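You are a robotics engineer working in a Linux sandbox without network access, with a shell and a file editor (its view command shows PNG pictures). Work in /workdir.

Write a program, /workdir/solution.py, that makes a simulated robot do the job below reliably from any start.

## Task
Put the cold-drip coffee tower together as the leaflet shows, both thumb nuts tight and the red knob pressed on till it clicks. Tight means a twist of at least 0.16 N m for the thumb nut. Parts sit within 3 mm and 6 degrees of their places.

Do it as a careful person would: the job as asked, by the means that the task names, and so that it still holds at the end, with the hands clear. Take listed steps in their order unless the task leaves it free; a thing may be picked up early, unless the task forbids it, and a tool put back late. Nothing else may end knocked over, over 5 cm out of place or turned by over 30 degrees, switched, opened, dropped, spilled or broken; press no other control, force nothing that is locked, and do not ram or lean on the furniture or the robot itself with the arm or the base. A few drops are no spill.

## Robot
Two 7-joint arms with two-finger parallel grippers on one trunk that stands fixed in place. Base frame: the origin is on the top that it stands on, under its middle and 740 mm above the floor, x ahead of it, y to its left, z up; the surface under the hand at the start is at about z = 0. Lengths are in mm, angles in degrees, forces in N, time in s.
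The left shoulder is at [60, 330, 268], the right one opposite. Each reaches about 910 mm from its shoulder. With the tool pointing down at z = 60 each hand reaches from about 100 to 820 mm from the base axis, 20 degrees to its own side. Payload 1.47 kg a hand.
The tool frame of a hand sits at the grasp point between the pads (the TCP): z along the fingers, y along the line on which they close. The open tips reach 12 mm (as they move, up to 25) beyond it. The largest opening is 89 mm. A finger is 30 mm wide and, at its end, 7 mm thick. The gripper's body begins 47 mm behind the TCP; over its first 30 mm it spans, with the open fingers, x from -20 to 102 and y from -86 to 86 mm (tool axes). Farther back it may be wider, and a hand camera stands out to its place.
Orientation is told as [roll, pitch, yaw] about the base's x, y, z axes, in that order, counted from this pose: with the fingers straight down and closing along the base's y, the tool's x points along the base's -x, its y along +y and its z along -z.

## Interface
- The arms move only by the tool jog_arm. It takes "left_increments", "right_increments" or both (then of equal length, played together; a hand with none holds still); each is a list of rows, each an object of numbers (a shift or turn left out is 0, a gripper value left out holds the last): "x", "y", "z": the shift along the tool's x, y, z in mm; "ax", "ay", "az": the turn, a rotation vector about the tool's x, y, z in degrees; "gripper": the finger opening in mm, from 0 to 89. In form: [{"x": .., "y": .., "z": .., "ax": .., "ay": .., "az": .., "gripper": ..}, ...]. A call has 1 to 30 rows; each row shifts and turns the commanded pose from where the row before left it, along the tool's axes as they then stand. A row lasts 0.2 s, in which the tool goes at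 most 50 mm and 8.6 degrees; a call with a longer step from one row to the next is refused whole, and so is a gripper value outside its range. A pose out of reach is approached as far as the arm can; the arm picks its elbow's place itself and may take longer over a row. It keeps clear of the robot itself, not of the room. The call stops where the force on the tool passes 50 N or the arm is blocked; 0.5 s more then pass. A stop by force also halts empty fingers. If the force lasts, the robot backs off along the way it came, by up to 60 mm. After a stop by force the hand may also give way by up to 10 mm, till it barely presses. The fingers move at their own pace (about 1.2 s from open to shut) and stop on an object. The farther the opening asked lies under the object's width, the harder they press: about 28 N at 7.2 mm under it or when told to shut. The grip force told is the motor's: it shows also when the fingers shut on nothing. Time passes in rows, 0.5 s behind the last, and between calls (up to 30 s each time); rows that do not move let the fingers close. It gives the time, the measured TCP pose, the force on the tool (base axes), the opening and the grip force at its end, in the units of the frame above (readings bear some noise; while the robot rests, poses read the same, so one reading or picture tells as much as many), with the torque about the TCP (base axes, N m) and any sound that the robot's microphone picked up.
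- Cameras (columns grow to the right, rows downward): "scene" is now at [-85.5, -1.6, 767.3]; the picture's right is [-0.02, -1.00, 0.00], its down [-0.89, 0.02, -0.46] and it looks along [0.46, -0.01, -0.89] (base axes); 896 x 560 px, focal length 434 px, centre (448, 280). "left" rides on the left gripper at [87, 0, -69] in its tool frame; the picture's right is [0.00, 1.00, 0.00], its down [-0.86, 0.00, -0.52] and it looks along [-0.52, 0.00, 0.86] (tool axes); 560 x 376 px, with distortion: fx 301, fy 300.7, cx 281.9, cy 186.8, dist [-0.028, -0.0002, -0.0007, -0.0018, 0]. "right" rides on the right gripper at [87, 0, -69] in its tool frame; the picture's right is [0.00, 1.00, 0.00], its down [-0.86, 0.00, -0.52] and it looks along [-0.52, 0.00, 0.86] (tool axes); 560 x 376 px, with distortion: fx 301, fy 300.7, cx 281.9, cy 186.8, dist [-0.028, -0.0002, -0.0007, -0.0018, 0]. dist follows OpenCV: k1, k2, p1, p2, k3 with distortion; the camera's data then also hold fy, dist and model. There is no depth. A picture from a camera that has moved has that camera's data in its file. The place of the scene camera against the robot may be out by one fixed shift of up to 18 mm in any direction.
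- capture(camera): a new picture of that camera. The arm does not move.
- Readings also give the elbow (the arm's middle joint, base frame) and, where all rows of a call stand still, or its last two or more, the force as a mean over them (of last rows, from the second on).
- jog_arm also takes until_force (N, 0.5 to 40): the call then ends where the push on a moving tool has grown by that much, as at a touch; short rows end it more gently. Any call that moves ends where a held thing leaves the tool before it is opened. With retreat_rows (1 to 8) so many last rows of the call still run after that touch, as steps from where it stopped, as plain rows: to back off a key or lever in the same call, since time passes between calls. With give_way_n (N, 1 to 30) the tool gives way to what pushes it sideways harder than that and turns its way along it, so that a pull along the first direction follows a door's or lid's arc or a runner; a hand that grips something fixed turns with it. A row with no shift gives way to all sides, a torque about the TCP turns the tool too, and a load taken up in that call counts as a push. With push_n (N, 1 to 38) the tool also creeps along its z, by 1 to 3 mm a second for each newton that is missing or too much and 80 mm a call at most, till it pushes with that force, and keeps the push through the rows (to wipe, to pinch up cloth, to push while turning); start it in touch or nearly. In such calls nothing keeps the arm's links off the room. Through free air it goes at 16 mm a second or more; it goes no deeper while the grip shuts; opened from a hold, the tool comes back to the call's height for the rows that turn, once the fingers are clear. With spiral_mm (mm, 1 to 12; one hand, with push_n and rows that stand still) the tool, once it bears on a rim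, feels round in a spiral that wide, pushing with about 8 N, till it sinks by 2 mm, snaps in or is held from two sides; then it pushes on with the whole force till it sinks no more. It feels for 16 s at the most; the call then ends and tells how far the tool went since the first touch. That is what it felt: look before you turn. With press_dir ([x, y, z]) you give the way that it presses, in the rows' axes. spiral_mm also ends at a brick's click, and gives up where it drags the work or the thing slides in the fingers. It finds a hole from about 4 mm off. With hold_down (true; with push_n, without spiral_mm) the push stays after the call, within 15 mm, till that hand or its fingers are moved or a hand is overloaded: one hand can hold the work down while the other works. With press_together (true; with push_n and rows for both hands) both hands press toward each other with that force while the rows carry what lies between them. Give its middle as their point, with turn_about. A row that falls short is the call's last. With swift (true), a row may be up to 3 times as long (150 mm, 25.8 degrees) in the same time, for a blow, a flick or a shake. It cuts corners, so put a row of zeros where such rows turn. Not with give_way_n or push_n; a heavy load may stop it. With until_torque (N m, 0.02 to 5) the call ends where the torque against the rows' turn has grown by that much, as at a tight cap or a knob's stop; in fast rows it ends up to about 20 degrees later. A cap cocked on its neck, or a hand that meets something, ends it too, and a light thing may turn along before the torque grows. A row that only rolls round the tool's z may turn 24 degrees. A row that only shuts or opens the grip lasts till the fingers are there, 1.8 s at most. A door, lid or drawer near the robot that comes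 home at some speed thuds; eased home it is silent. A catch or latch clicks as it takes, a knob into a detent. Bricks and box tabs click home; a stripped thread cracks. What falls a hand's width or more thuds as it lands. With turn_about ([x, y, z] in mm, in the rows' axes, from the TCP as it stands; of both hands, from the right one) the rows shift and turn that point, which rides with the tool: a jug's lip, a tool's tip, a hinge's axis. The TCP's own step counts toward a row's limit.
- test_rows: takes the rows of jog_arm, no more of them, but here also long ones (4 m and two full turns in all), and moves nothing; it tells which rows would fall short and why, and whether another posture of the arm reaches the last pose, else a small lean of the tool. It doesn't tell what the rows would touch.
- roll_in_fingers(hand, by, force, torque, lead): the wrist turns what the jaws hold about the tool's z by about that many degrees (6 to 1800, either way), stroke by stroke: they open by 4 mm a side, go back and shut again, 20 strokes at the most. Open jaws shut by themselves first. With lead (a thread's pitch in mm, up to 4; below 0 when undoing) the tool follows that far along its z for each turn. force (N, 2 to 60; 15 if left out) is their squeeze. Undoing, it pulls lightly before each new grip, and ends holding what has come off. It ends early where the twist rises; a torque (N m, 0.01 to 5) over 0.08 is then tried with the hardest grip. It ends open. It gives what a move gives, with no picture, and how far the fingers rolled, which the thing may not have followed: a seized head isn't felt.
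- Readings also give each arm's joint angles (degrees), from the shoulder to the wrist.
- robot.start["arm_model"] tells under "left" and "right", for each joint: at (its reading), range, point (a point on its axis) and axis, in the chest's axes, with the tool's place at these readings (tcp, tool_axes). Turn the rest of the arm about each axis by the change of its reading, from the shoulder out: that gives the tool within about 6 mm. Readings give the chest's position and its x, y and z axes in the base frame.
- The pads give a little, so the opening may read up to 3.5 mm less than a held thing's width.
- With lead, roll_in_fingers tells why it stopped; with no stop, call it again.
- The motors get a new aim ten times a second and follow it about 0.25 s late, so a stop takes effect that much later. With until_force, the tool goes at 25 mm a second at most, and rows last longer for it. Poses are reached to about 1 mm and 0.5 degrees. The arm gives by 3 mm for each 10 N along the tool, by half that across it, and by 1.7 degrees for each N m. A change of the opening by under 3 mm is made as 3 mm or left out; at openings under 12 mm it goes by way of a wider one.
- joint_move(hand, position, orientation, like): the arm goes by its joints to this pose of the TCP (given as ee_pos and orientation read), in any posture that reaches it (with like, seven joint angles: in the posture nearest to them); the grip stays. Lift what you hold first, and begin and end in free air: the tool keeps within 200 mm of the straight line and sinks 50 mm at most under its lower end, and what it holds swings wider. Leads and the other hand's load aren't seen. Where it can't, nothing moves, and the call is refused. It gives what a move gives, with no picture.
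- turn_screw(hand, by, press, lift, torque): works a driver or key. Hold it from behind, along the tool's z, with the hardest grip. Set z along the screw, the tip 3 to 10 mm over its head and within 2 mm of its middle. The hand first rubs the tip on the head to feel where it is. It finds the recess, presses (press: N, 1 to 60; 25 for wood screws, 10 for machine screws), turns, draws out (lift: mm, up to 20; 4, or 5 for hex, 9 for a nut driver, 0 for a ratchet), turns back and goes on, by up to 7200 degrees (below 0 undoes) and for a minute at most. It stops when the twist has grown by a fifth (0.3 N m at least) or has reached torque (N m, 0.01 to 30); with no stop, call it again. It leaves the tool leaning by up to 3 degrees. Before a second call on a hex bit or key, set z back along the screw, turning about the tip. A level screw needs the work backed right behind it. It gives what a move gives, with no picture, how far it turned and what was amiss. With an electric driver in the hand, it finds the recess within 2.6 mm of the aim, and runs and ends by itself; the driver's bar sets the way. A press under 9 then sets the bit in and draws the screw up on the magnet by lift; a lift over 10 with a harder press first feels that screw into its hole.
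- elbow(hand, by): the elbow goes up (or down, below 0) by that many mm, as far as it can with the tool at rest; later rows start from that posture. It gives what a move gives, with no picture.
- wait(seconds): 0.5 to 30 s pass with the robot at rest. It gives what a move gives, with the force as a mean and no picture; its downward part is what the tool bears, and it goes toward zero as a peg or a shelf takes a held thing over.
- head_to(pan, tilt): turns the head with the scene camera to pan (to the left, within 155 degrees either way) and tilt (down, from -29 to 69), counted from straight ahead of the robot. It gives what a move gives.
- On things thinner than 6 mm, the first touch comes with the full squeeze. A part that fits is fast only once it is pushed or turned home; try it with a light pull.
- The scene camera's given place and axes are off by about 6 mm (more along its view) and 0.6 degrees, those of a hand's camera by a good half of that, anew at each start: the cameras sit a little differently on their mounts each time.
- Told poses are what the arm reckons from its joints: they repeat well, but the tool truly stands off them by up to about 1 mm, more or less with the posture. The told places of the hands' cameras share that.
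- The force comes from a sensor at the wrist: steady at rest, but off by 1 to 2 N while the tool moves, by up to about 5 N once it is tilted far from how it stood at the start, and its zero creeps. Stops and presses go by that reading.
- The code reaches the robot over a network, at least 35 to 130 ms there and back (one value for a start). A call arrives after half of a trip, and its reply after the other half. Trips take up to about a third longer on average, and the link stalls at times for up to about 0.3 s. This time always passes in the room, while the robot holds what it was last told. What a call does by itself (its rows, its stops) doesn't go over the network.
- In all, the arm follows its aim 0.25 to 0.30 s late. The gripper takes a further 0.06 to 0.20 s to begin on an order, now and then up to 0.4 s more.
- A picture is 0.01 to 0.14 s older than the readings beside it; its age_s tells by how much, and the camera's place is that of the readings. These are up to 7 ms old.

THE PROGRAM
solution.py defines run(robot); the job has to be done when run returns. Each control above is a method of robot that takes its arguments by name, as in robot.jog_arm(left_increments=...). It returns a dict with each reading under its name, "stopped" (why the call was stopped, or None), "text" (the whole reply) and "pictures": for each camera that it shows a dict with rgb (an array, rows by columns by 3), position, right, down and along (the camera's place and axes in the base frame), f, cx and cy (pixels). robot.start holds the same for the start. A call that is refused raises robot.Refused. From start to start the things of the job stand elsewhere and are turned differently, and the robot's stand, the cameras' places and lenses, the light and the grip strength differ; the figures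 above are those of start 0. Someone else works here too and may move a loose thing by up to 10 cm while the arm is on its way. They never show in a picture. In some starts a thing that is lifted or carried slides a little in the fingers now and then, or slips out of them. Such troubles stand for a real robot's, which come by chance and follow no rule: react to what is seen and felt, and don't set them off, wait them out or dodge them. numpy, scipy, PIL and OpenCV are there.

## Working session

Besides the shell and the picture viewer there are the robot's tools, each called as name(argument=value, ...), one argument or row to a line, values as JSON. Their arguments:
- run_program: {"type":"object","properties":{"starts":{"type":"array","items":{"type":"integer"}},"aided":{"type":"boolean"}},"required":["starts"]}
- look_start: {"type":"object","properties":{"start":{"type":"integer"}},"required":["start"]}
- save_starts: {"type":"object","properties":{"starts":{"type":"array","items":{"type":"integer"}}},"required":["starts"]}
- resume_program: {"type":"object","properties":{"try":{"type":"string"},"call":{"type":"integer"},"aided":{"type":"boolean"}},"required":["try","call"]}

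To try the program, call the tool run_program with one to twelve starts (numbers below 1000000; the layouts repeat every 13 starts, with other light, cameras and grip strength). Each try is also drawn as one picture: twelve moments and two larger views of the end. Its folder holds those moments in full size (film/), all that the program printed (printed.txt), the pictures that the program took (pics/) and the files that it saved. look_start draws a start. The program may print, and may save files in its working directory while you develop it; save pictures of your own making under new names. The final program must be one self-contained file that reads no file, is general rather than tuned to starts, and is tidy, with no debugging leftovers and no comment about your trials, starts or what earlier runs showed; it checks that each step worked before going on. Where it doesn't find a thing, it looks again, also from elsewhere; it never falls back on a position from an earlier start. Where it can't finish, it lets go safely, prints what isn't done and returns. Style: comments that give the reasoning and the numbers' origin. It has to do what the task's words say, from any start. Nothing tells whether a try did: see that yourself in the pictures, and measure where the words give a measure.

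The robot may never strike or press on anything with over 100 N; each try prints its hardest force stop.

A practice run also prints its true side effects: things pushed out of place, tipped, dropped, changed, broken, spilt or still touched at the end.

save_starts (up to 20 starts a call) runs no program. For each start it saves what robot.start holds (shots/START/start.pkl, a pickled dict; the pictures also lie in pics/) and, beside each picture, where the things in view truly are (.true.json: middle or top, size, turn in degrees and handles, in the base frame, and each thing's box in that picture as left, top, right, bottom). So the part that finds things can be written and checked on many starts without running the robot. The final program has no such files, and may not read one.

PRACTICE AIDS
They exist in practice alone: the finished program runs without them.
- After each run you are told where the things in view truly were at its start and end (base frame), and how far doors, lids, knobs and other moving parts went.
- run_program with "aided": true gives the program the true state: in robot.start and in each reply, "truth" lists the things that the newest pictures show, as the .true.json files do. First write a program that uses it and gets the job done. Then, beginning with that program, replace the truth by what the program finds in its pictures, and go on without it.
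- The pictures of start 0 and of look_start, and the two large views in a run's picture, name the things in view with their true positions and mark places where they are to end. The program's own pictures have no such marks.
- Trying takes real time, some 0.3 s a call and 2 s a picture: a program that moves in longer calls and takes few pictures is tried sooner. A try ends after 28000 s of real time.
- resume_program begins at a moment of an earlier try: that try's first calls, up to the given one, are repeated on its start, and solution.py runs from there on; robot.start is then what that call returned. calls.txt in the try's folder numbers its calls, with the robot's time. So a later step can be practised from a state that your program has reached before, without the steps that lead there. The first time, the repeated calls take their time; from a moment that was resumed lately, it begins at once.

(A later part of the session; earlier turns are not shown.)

View /workdir/tmp/a.png

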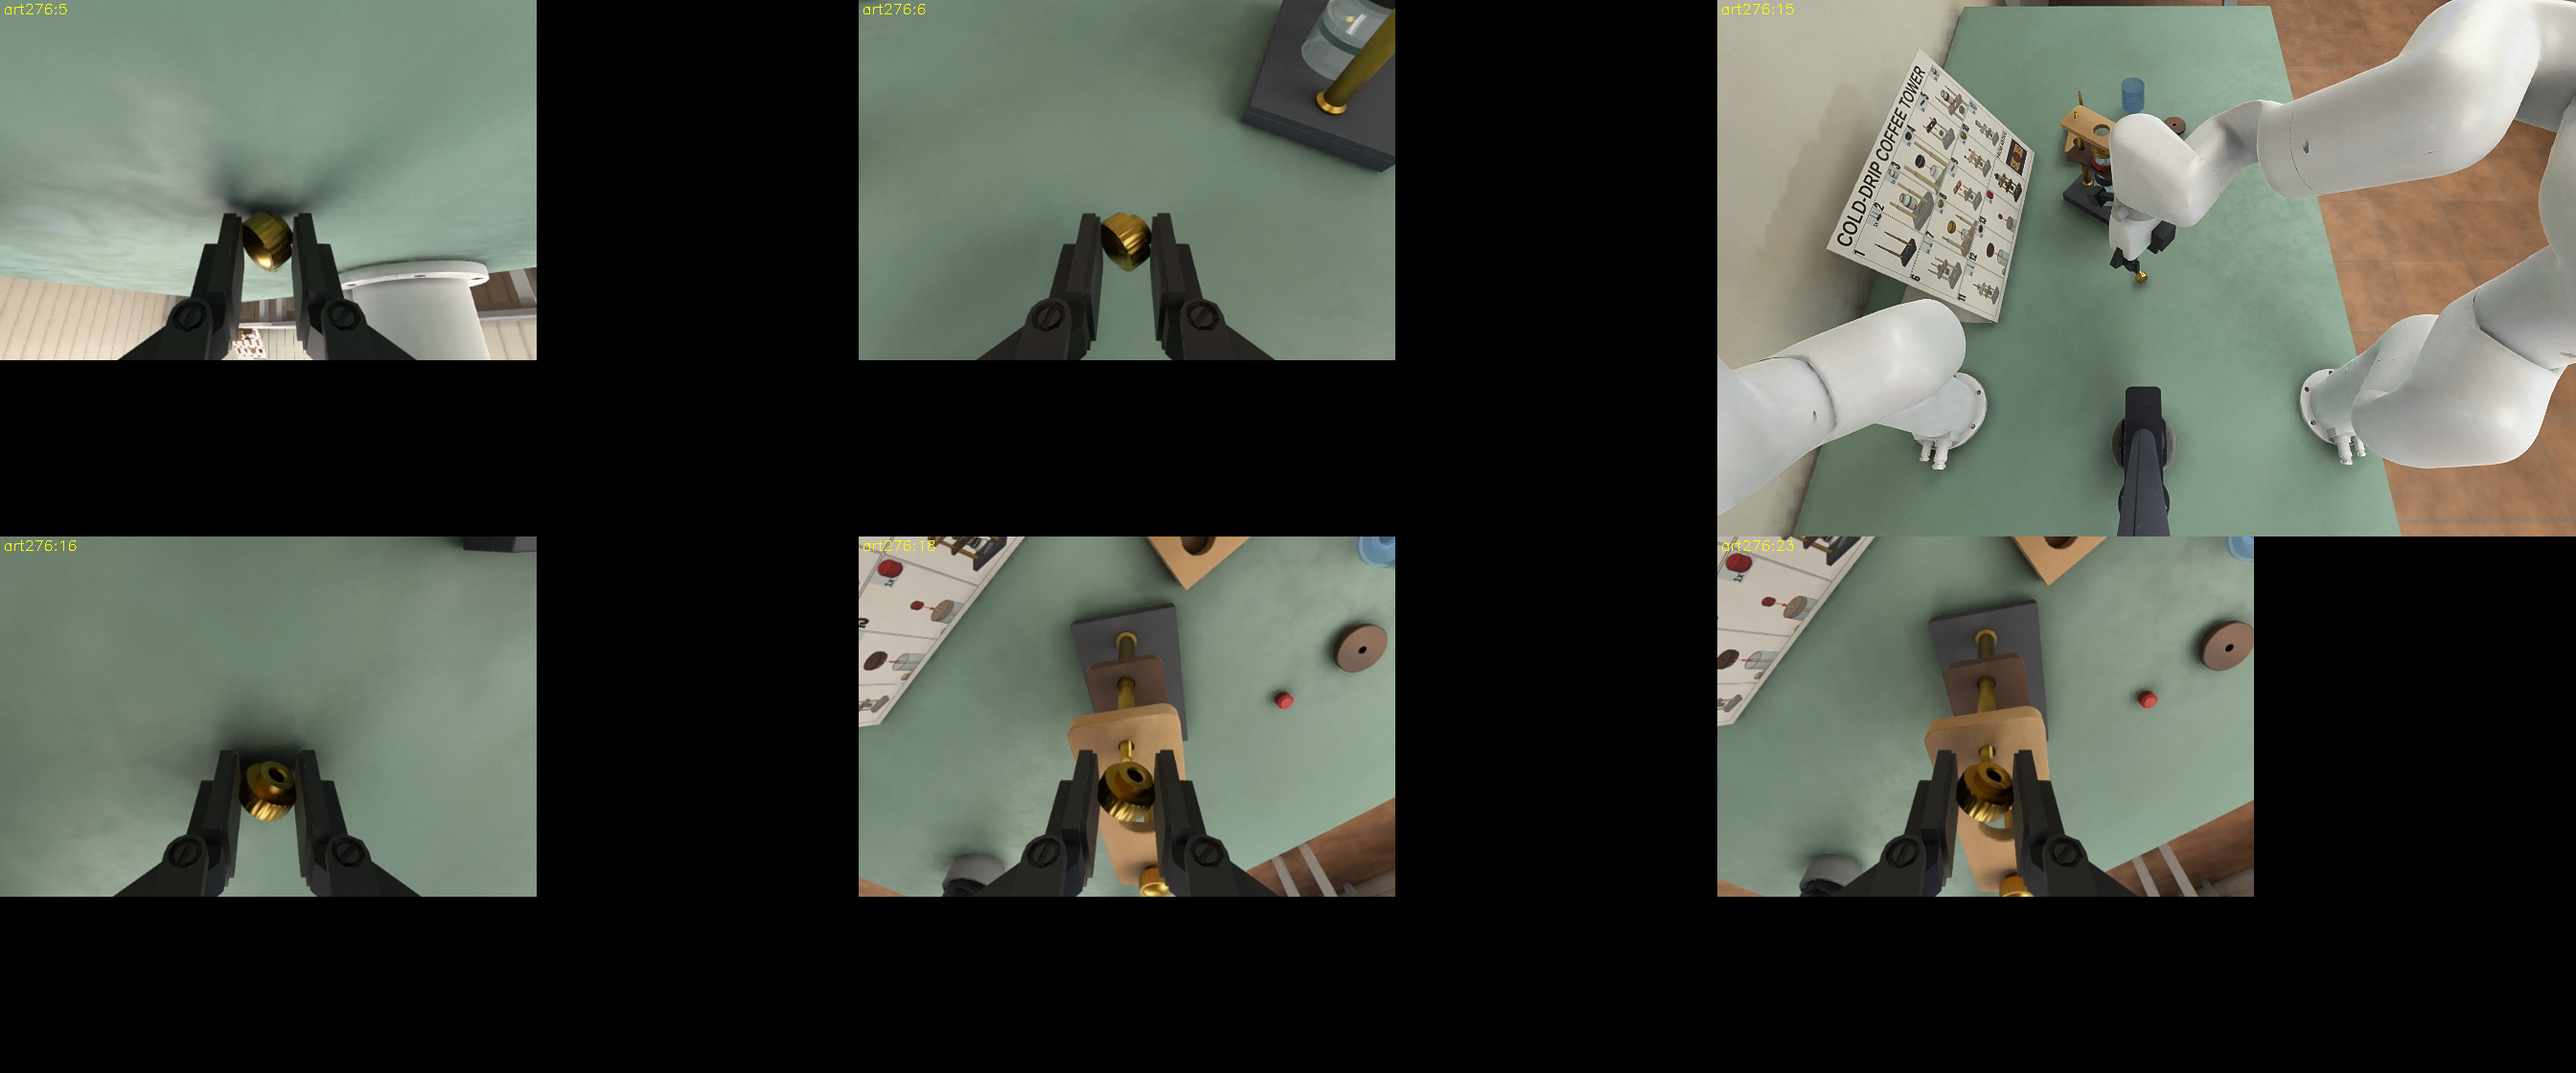

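```bash
cd /workdir && wc -l src/*.py && cat build.sh && cat src/75_handle.py
```

```text
    96 src/00_head.py
   200 src/10_shapes.py
   287 src/20_view.py
    93 src/30_search.py
   168 src/35_locate.py
   234 src/40_arm.py
   144 src/50_cell.py
   208 src/60_survey.py
   259 src/70_plan.py
   208 src/75_handle.py
   253 src/80_build.py
   194 src/90_job.py
  2344 total
#!/bin/sh
# sh build.sh [dev [STATE.pkl|- [EXTRA.py]]]
cd /workdir
if [ "$1" = dev ]; then cat src/*.py dev/hook.py > solution.py
  if [ -n "$2" ] && [ "$2" != - ]; then echo "RESUME='$(base64 -w0 $2)'" >> solution.py; fi
  if [ -n "$3" ]; then cat $3 >> solution.py; fi
else cat src/*.py | python3 dev/strip.py > solution.py; fi
python3 -m py_compile solution.py


# ---------------------------------------------------------------- taking up and setting down

def between_pads(held):
    """A thing in the tool's frame as the shut fingers leave it: centred, with its y on their closing line."""
    axis = unit(held.R[:, 2] * (1, 0, 1))
    side = np.array([0, 1.0 if held.is_round else np.sign(held.R[1, 1]), 0])
    middle = held.middle * (1, 0, 1)
    return held.moved(middle - axis * held.height / 2, np.c_[np.cross(side, axis), side, axis])


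class Handler(Planner):
    """Takes parts up, watches them in the fingers, and sets them down."""

    def approach(self, thing, grasp):
        """Brings the open hand over a part and has a close look at it and its neighbours."""
        arm = grasp.arm
        self.travel(arm, *self.way_to(thing, grasp)[-1])
        arm.grip(grasp.opening)
        view = self.look(arm)
        views = [view, self.overview()]
        for other in self.loose + [self.base]:
            if other.kind != "leaflet" and self.is_gone(other, views):
                raise Trouble(f"the {other.kind} is no longer where it was")
        # A part that doesn't stand has just been seen from all round, which one view can't better.
        if thing.stands:
            found = fit_near(*off_by(thing, 8, 4), [view], self.things(thing))
            note("hover", found, thing.p, thing.yaw)
            if found < 0.35:
                raise Trouble(f"the {thing.kind} doesn't show where it was expected")
        for other in self.loose:
            if other is not thing and other.kind != "leaflet" and length(other.p - thing.p) < other.radius + 130:
                self.refine(other, [view])

    def lift_out(self, arm, top):
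        """Lifts a part that is cocked in the tower; where it catches, levels it a little and goes on."""
        for _ in range(6):
            if not arm.move([(flat(arm.aim[0]) + top * UP, arm.aim[1])], step=3, touch=7):
                return
            part = arm.held.carried_by(*arm.pose)
            swing = turn(turn_vector(righting(part.R[:, 2])) * min(1, 5 / max(part.lean, 1)))
            arm.move([(part.middle + swing @ (arm.aim[0] - part.middle), swing @ arm.aim[1])])
        raise Trouble(f"the {arm.held.kind} is caught in the tower")

    def pick(self, thing, grasp):
        arm, self.wanted = grasp.arm, thing
        self.tried[thing.kind, arm, grasp.tilt] += 1
        self.approach(thing, grasp)
        if not thing.is_round and thing.stands:
            grasp = grasp._replace(camera=grasp.camera + wrap(thing.yaw - grasp.camera, 180))
        way = self.way_to(thing, grasp)
        arm.go(way[-1:])
        try:
            # A touch in the last 3 mm is a fingertip on what the part lies on.
            if arm.move(way[-2::-1], step=5, touch=TOUCH) and length(arm.pose[0] - way[0][0]) > 3:
                # This counts as a second try, as the same grasp would meet it again.
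                self.tried[thing.kind, arm, grasp.tilt] += 1
                raise Trouble(f"the hand met something on its way to the {thing.kind}")
            # 10 mm under the width gives the full 28 N.
            arm.grip(grasp.width - 10)
            # The pads give more on a round wall than on a thin stem.
            if not -min(3, grasp.width / 7) < arm.opening - grasp.width < 2:
                raise Trouble(f"the fingers didn't close on the {thing.kind}")
            part = between_pads(thing.seen_from(*arm.pose)).carried_by(*arm.pose)
            spread = (3, 1, 0.4, 0.3, 0.3) if thing.stands else (3, 1, 3, 1, 5)
            found = fit_near(part, spread + (0 if part.is_round else 1,), [self.look(arm)], self.things(thing))
            arm.held, arm.grasp = part.seen_from(*arm.pose), grasp
            note("held", found, arm.held.p, upright_tilt(arm.held), arm.opening)
            self.loose.remove(thing)
            if self.is_on_tower(thing):
                self.lift_out(arm, way[-1][0][2])
            else:
                arm.move(way[1:], step=15)
        except Trouble:
            if arm.held:
                self.fallen[thing.kind] = arm.let_go(grasp.opening)
            arm.grip(grasp.opening)
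            arm.move([pose for pose in way[1:] if pose[0][2] > arm.aim[0][2]], step=15)
            raise

    def pose_for(self, arm, goal, camera):
        """The tool's pose that stands the held part upright on the goal, the camera near that bearing."""
        R = righting(arm.pose[1] @ arm.held.R[:, 2]) @ arm.pose[1]
        swing = wrap(camera - camera_side(R))
        if not arm.held.is_round:
            swing += wrap(goal.yaw - bearing(R @ arm.held.R[:, 0]) - swing, 180)
        R = turn_z(swing) @ R
        return goal.p - R @ arm.held.p, R

    def find_in_hand(self, arm, view):
        """Looks how the part lies in the fingers now. One picture hardly tells a slide down
        from a shift away, so a slide is believed only if it fits clearly better."""
        known = arm.held.carried_by(*arm.pose)
        yaw = 0 if known.is_round else 1
        # The part's y is the closing line, along which the fingers hold it fast.
        guesses = [(0, (1.2, 0.7, 0.3, 0.3, 0.3, yaw), (4, 3, 2, 2), 0.12),
                   (3, (1, 0.5, 1.5, 0.3, 0.3, yaw), (4, 3, 2, 2), 0.0),
                   (6.5, (1, 0.5, 1.5, 0.3, 0.3, yaw), (4, 3, 2, 2), 0.0),
                   (0, (4, 0.5, 4, 0.4, 3, yaw), (14, 10, 6, 4, 3, 2, 2), -0.04)]
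        fits = []
        for slid, spread, reaches, credit in guesses:
            part = known.moved(known.p - slid * UP)
            fits.append((fit([(part, spread)], [view], self.things(), reaches=reaches)[0] + credit, part))
        found, part = max(fits, key=first)
        note("in hand", np.array([f for f, _ in fits]), (part.p - known.p) @ known.R, turn_vector(known.R.T @ part.R))
        if found > 0.4:
            arm.held = part.seen_from(*arm.pose)

    def sink(self, arm, z, force):
        """Lowers the tool toward a height till the held part bears, and gives how far it is still over that."""
        touched = arm.shift(min(z - 7 - arm.pose[0][2], -4) * UP, step=1.5, touch=force)
        note("down", touched, arm.pose[0][2] - z, arm.pose[0], arm.reading("force"))
        return arm.pose[0][2] - z

    def put_down(self, arm, seat=None):
        """Stands the held part on the table, or the valve in its holder."""
        kind, righted = arm.held.kind, arm.held.carried_by(*arm.pose).is_toppled
        spot, grasp = self.plan_rest(arm, seat)
        note("rest", spot, grasp[2:], grasp.score, upright_tilt(arm.held))
        self.travel(arm, *way_out(kind, *rest_pose(arm.held, spot, grasp))[-1])
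        view = self.look(arm)
        self.find_in_hand(arm, view)
        if spot[2]:
            holder = next(t for t in self.loose if t.kind == "holder")
            fit([off_by(holder, 3, 2)], [view], self.things(holder) + [arm.held.carried_by(*arm.pose)])
            spot = holder.world(SOCKET)
        if abs(upright_tilt(arm.held) - grasp.tilt) < 5:
            grasp = grasp._replace(tilt=upright_tilt(arm.held))
        way = way_out(kind, *rest_pose(arm.held, spot, grasp))
        try:
            arm.move(way[:0:-1], step=5, touch=TOUCH)
            left = self.sink(arm, way[0][0][2], TOUCH)
            if left > 10 and spot[2]:
                arm.press(7, spiral_mm=5)
                left = self.sink(arm, way[0][0][2], TOUCH)
            if left > 12:
                raise Trouble(f"something is in the way of the {kind}")
            part = arm.let_go(grasp.opening)
            note("put down", part.p, part.lean)
            if righted or part.lean > 5:
                self.fallen[kind] = part
            else:
                self.loose.append(Thing(kind, flat(part.p) + spot[2] * UP, part.yaw))
        finally:
            if not arm.held:
                arm.grip(grasp.opening)
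            arm.move([pose for pose in way[1:] if pose[0][2] > arm.aim[0][2]], step=15)

    def shove(self, thing, arm, way):
        """Pushes a part along the table with the shut fingers."""
        self.tried[thing.kind] += 1
        note("shove", thing.kind, arm.side, way[0][0], way[-1][0], camera_side(way[0][1]), way[0][1][:, 2])
        arm.grip(0)
        self.travel(arm, *way[4])
        self.loose.remove(thing)
        self.fallen[thing.kind] = thing
        try:
            arm.go(way[3::-1], step=5, touch=TOUCH)
            # A loose part slides under 2 N; 8 N don't shift the tower.
            arm.move(way[5:], step=5, touch=2 * TOUCH)
            thing.p = thing.p + arm.aim[0] - way[0][0]
        finally:
            arm.shift(-4 * unit(way[-1][0] - way[0][0]))
            arm.shift(-75 * arm.aim[1][:, 2], step=5, touch=2 * TOUCH)

    def make_room(self, thing):
        """Frees a part that no hand can grip: by a clear push, else by taking a neighbour
        away, else by a push in which it has to turn aside where it brushes something."""
        push = self.plan_shove(thing, brush=2)
        for other in [] if push else self.neighbours(thing, 65):
            plan = not self.in_the_way(other) and (self.plan(other) or self.plan(other, least=0.0))
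            if plan:
                note("plan", other.kind, plan[0].arm.side, plan[0][2:], plan[0].score, "room")
                self.pick(other, plan[0])
                self.put_down(plan[0].arm)
                return
        push = push or self.plan_shove(thing, brush=15)
        if not push:
            raise Trouble(f"no hand can get at the {thing.kind}")
        self.shove(thing, *push)

    def fetch(self, step):
        """Takes the next part up. Gives the arm if the part can go into the tower in that grip;
        else the part, or one that was in its way, has been brought into the open."""
        seat = self.seat_of(step)
        choice = [t for t in self.loose if t.kind == step.kind]
        if not choice:
            raise Trouble(f"the {step.kind} is nowhere to be seen")
        thing = min(choice, key=lambda t: length(t.p - seat.p))
        other = self.in_the_way(thing)
        plan = None if other else self.plan(thing, seat)
        if plan is None:
            other = other or self.blocker(thing)
            if other:
                thing, seat = other, None
            plan = self.plan(thing, seat) or self.plan(thing, seat, least=0.0)
        self.wanted = thing
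        if plan is None:
            self.make_room(thing)
            return None
        grasp, direct = plan
        note("plan", thing.kind, grasp.arm.side, grasp[2:], grasp.score, direct)
        self.pick(thing, grasp)
        if direct:
            return grasp.arm
        self.put_down(grasp.arm, seat)
        return None
```

```bash
cd /workdir && cat src/90_job.py && cat src/50_cell.py
```

```text
# ---------------------------------------------------------------- the whole job

class Job(Builder):
    """Follows the leaflet step by step, and takes stock anew whenever something goes wrong."""

    def __init__(self, robot):
        super().__init__(robot)
        self.done = 0  # steps that are finished
        self.at_tower = False  # whether the work in hand may have disturbed the tower

    def round_about(self, spot):
        """Slanting views of a spot from all round, as far as the hands get there."""
        views = []
        for (distance, tilt), arm in itertools.product(((260, -15), (340, -15), (300, 10)), self.arms_for(spot)):
            turns = [tool_axes(bearing(spot - arm.shoulder) + twist, tilt) for twist in (-130, -45, 45, 130)]
            arm.grip(89)
            views += self.look_from(arm, [(spot - R @ (arm.camera[0] + distance * arm.camera[1][2]), R) for R in turns])
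            if len(views) >= 4:
                break
        return views[:5]

    def examine(self, kind, spot):
        """Looks for a fallen part round a spot, and enters it in the stock if it is there."""
        step = STEPS[min(len(self.tower), len(STEPS)) - 1]
        seats = [self.seat_of(step)] if step.kind == kind and length(flat(spot - self.base.p)) < 150 else []
        for _ in range(2):
            views = self.round_about(spot)
            if len(views) < 2:
                return False
            score, part = locate(kind, views, self.things(), spot, [seat.moved(seat.p) for seat in seats])
            note("located", kind, spot, len(views), score, part.middle, part.lean)
            # Far from the spot it was only at the edge of the views.
            if score < 0.3 or length(part.middle - spot) < 70:
                break
            spot = part.middle
        # Chance edges give up to 0.55; only the faint glass parts score as low as that by right.
        if score < (0.45 if kind in ("carafe", "cylinder") else 0.6):
            return False
        if not part.is_round and part.lean > 90:
            part = flipped(part)
        if seats and self.sits_right(part, step):
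            self.tower.append(part)
        elif part.lean < 6 and part.p[2] < 3:
            self.loose.append(Thing(kind, flat(part.p), bearing(righting(part.R[:, 2]) @ part.R[:, 0])))
        else:
            self.loose.append(part)
        return True

    def find_fallen(self, kind, last):
        """Looks under where a part was last, then wherever on the table its colour shows."""
        if last:
            top = max(t.p[2] + t.height for t in self.tower[1:] or [Thing(kind, (0, 0, 0))])
            near = length(flat(last.middle - self.base.p)) < 110
            if near:
                self.unseen = [Thing("air", self.base.p, solids=[Solid("glass", 0, top + last.height, 40)])]
            found = self.examine(kind, flat(self.base.p) + top * UP if near else flat(last.middle) + 20 * UP)
            self.unseen = []
            if found:
                return True
        views = [view for more in self.rounds() for view in more]
        space = Space(kind, views, self.things(), (-100, -700, -3), (950, 700, 80), 6.0)
        # Off the table and round the arms' white flanges there is nothing to be had.
        flanges = np.min([thing.distance(space.grid) for thing in self.fixed[1:]], axis=0)
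        space.colour[(depth_in(self.table, space.grid) < 0) | (flanges < 35)] = -1
        spots = []
        for part in space.poses(30):
            if all(length(part.middle - spot) > 100 for spot in spots):
                spots.append(part.middle)
        return any(self.examine(kind, spot) for spot in spots[:3])

    def find_base(self):
        """Makes sure of the tower's place; it may have been pushed."""
        for arm in self.arms:
            self.park(arm)
        base, others = self.base.moved(self.base.p), self.things(self.base)
        found, = fit([(base, np.zeros(6))], [self.overview()], others, reaches=(2,))
        note("base", found)
        if found > 0.5:
            return
        # The scene camera only raises the doubt. The hands' cameras settle it, from well over the whole tower.
        views = [view for arm in self.arms for view in self.look_at_base(arm, ((70, 400, 0), (0, 400, 120), (0, 400, -120)))]
        seen = Map(views, base.p[:2], 220).best("base", self.fixed)[1]
        seen.R = turn_z(base.yaw + wrap(seen.yaw - base.yaw, 180))
        found, base = max(((fit([off_by(t, 8, 4)], views, others)[0], t) for t in (base, seen)), key=first)
        note("base anew", found, base.p, base.yaw)
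        if found > 0.35:
            self.move_tower(base)

    def take_stock(self, troubles):
        """Frees the hands, and looks again at all that the trouble may have changed."""
        for arm in self.arms:
            if not arm.is_parked:
                # Something is not as it was thought to be, so the hand feels its way up before it swings.
                arm.move(self.climb(arm, *arm.aim, 3), step=5, touch=2 * TOUCH)
            if arm.held:
                self.put_down(arm)
        slipped = [arm.lost for arm in self.arms if arm.lost]
        for arm in self.arms:
            arm.lost = None
        if slipped:
            self.fallen.update({part.kind: part for part in slipped})
            return
        self.find_base()
        top = self.tower[-1]
        is_fast = top is self.base or top.kind == "nut" and self.done == len(self.tower) - 1
        if self.at_tower and not is_fast:
            self.tower.pop()
            if not self.examine(top.kind, top.middle):
                self.fallen[top.kind] = top
            self.done = min(self.done, len(self.tower) - 1)
        # A part that has failed twice may not stand as it seems to.
        if self.wanted in self.loose and (troubles > 1 or not self.wanted.stands):
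            self.loose.remove(self.wanted)
            self.fallen[self.wanted.kind] = self.wanted
        known = {thing.kind: thing for thing in self.loose}
        self.survey()
        for kind in self.missing(step.kind for step in STEPS):
            self.fallen.setdefault(kind, known.get(kind))

    def advance(self, step):
        """Does the next thing toward a step, and tells whether the step is finished."""
        self.at_tower = False
        for kind, last in list(self.fallen.items()):
            self.find_fallen(kind, last)
            del self.fallen[kind]
        if len(self.tower) - 1 == self.done:
            self.link.sounds.clear()
            arm = self.fetch(step)
            if not arm:
                return False
            self.at_tower = True
            self.place(step, arm)
        self.at_tower = True
        if step.kind == "nut":
            self.tighten(step)
        if step.kind == "knob" and "snap" not in self.link.sounds:
            self.press_on()
        return True

    def prepare(self):
        """Gets its bearings, afresh if that fails. Tells whether it has them."""
        for _ in range(3):
            try:
                self.get_bearings()
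                return True
            except Trouble as trouble:
                note("TROUBLE", trouble)
                print(f"Looking round: {trouble}.")
        return False

    def build(self):
        """Goes through the steps; it gives up on one after six troubles or twelve grasps."""
        troubles, troubled = collections.Counter(), False
        while self.done < len(STEPS) and troubles[self.done] < 6 and sum(self.tried.values()) < 12:
            note("STEP", self.done, troubles[self.done])
            try:
                if troubled:
                    self.take_stock(troubles[self.done])
                    troubled = False
                if self.advance(STEPS[self.done]):
                    self.done += 1
                    self.tried.clear()
            except Trouble as trouble:
                note("TROUBLE", trouble, self.link.sounds)
                print(f"At the {STEPS[self.done].kind}: {trouble}.")
                troubles[self.done] += 1
                troubled = True

    def stand_clear(self):
        """Sets down what a hand still holds, if need be right under it, and parks both hands."""
        for arm in sorted(self.arms, key=lambda arm: arm.is_parked):
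            with contextlib.suppress(Trouble):
                if arm.held:
                    self.put_down(arm)
            with contextlib.suppress(Trouble):
                if arm.held:
                    arm.shift(-arm.pose[0][2] * UP, step=5, touch=TOUCH)
                    arm.let_go(arm.grasp.width + 12)
                    arm.shift(60 * UP, step=15)
            try:
                self.park(arm)
            except Trouble as trouble:
                print(f"Not parked: {trouble}.")


def run(robot):
    job = Job(robot)
    if job.prepare():
        job.build()
    job.stand_clear()
    left = [step.kind for step in STEPS[job.done:]]
    print(f"Not done: {', '.join(left)}." if left else "The tower is built, both nuts are tight and the knob has clicked.")


# ---------------------------------------------------------------- getting about

TOUCH = 4.0  # N; the wrist's reading wanders by 1 to 2 N on the move


class Cell:
    """What is known of the table, and clear ways for the hands over it."""

    def __init__(self, robot):
        self.link = Link(robot)
        self.arms = [Arm(self.link, side) for side in ("left", "right")]
        self.fixed = [Thing("mast", (0, 0, 0))] + [Thing("column", arm.shoulder) for arm in self.arms]
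        self.loose = []  # all that stands about on the table
        self.tower = []  # the base and the parts on it
        self.unseen = []  # room to keep out of while a fallen part may stick up there
        self.fallen = {}  # by kind, where parts were last known that may lie in any way now
        self.table = self.room = None  # outlines, as rows of (normal, offset)

    @property
    def base(self):
        return self.tower[0]

    def things(self, *but):
        return [t for t in self.fixed + self.loose + self.tower if t not in but]

    def move_tower(self, base):
        """Notes a new place of the base, flat on the table; the parts on it go with it."""
        riders = [part.seen_from(self.base.p, self.base.R) for part in self.tower[1:]]
        self.base.p, self.base.R = flat(base.p), turn_z(base.yaw)
        for part, rider in zip(self.tower[1:], riders):
            moved = rider.carried_by(self.base.p, self.base.R)
            part.p, part.R = moved.p, moved.R

    def other(self, arm):
        return self.arms[1 - self.arms.index(arm)]

    def gap(self, arm, joints, skin, but=()):
        """The least distance of arm, hand and load from anything, up to 30 mm."""
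        if joints is None:
            return -np.inf
        p, R = arm.chain(joints)[:2]
        skin = p + skin @ R.T
        centres, radii = arm.balls(joints)
        gap = 30.0 if skin[:, 2].min() > 1.5 else 0.0
        for thing in self.things(*but) + self.unseen:
            if length(flat(thing.p - p)) < thing.radius + 260:
                gap = min(gap, thing.distance(skin).min())
            if thing.height + thing.p[2] > 100 and thing.kind != "column":
                gap = min(gap, (thing.distance(centres, exact=100) - radii).min())
        if self.room is not None:
            gap = min(gap, depth_in(self.room, skin[::7]).min(), (depth_in(self.room, centres) - radii).min())
        # The other arm is parked while this one moves; the robot refuses to come within 100 mm of it.
        theirs, sizes = self.other(arm).parked
        mine, own = np.vstack([centres, skin[::40]]), np.r_[radii, np.zeros(len(skin[::40]))]
        gap = min(gap, (np.linalg.norm(mine[:, None] - theirs, axis=2) - own[:, None] - sizes).min() - 100)
        return float(gap)

    def way_gap(self, arm, poses, skin, but=(), least=-np.inf):
        """The least gap along a row of poses; it gives up once that is under `least`."""
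        gap = np.inf
        for p, R in poses:
            gap = min(gap, self.gap(arm, arm.solve(p, R), skin, but))
            if gap < least or gap == -np.inf:
                break
        return gap

    def climb(self, arm, p, R, margin):
        """Clear poses from this one upward, drawn in or out where straight up isn't clear."""
        skin, poses = arm.skin(), [(p, R)]
        margin = min(margin, self.way_gap(arm, poses, skin) - 1)
        out = unit(flat(p) - arm.shoulder)
        while p[2] < 520:
            steps = (p + 25 * UP + aside * out for aside in (0, -20, 20, -40))
            p = next((q for q in steps if self.way_gap(arm, [(q, R)], skin) > margin), None)
            if p is None:
                break
            poses.append((p, R))
        return poses

    def can_swing(self, arm, start, end, margin):
        """Whether the even turn of all joints from one posture to another is clear."""
        if start is None or end is None:
            return False
        # So many degrees of each joint move the hand by about 25 mm; a narrow margin needs finer steps.
        strides = np.array((2.5, 2.5, 4, 3.5, 8, 8, 12)) * max(margin, 6) / 20
        skin, way = arm.skin(), np.linspace(start, end, int((np.abs(end - start) / strides).max()) + 2)
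        # The ends and every eighth posture first: most ways that fail do so there.
        way = np.vstack([end] + [way[k::8] for k in (0, 4, 2, 6, 1, 3, 5, 7)])
        return all(self.gap(arm, joints, skin) > margin for joints in way)

    def follow(self, arm, poses):
        """Goes along a climb, up or down; within 12 mm of anything it feels its way."""
        if self.way_gap(arm, poses, arm.skin(), least=12) < 12:
            arm.go(poses, step=5, touch=2 * TOUCH)
        else:
            arm.go(poses)

    def travel(self, arm, p, R):
        """Takes the hand to a pose: up, across by the joints and down, as low as is clear."""
        self.park(self.other(arm))
        # The valve in its holder, 114 mm, is the tallest part that might stand there unseen.
        lowest = 130 - min((arm.skin() @ axes.T)[:, 2].min() for axes in (R, arm.aim[1]))
        side = np.sign(arm.shoulder[1])
        for margin in (20, 10, 3):
            up, down = self.climb(arm, *arm.aim, margin), self.climb(arm, p, R, margin)
            tops = [[k for k, (q, _) in enumerate(way) if q[2] >= min(lowest, way[-1][0][2])][::2] for way in (up, down)]
            # Where room is short, it goes as high over the things as it can.
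            heights = sorted(itertools.product(*tops), key=sum, reverse=margin < 20)
            for around, (i, j) in itertools.product((None, -35 * side), heights):
                stops = [arm.solve(*up[i]) if i else arm.reading("joint angles"), arm.solve(*down[j])]
                if around is not None:
                    # A detour by a point in front of the shoulder, where the elbow has most room.
                    front = arm.shoulder + 330 * heading(around) + max(up[i][0][2], down[j][0][2], 380) * UP
                    stops.insert(1, arm.solve(front, tool_axes(around)))
                if all(self.can_swing(arm, a, b, margin) for a, b in zip(stops, stops[1:])):
                    if i:
                        self.follow(arm, up[:i + 1])
                    for joints in stops[1:]:
                        arm.swing(joints)
                    if j:
                        self.follow(arm, down[j::-1])
                    return
        raise Refusal(f"the {arm.side} hand has no clear way")

    def park(self, arm):
        if not arm.is_parked:
            self.travel(arm, *arm.chain(arm.home)[:2])

    def choose_homes(self):
        """Each arm parks as far round to its own side as there is room."""
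        for arm in self.arms:
            for around in (50, 25):
                home = arm.raised(around * np.sign(arm.shoulder[1]))
                if self.gap(arm, home, hand_points(89)) > 20:
                    arm.set_home(home)
                    arm.swing(home)
                    break


def depth_in(outline, pts):
    """How far points lie inside a convex outline."""
    return -(pts[..., :2] @ outline[:, :2].T + outline[:, 2]).max(-1)
```

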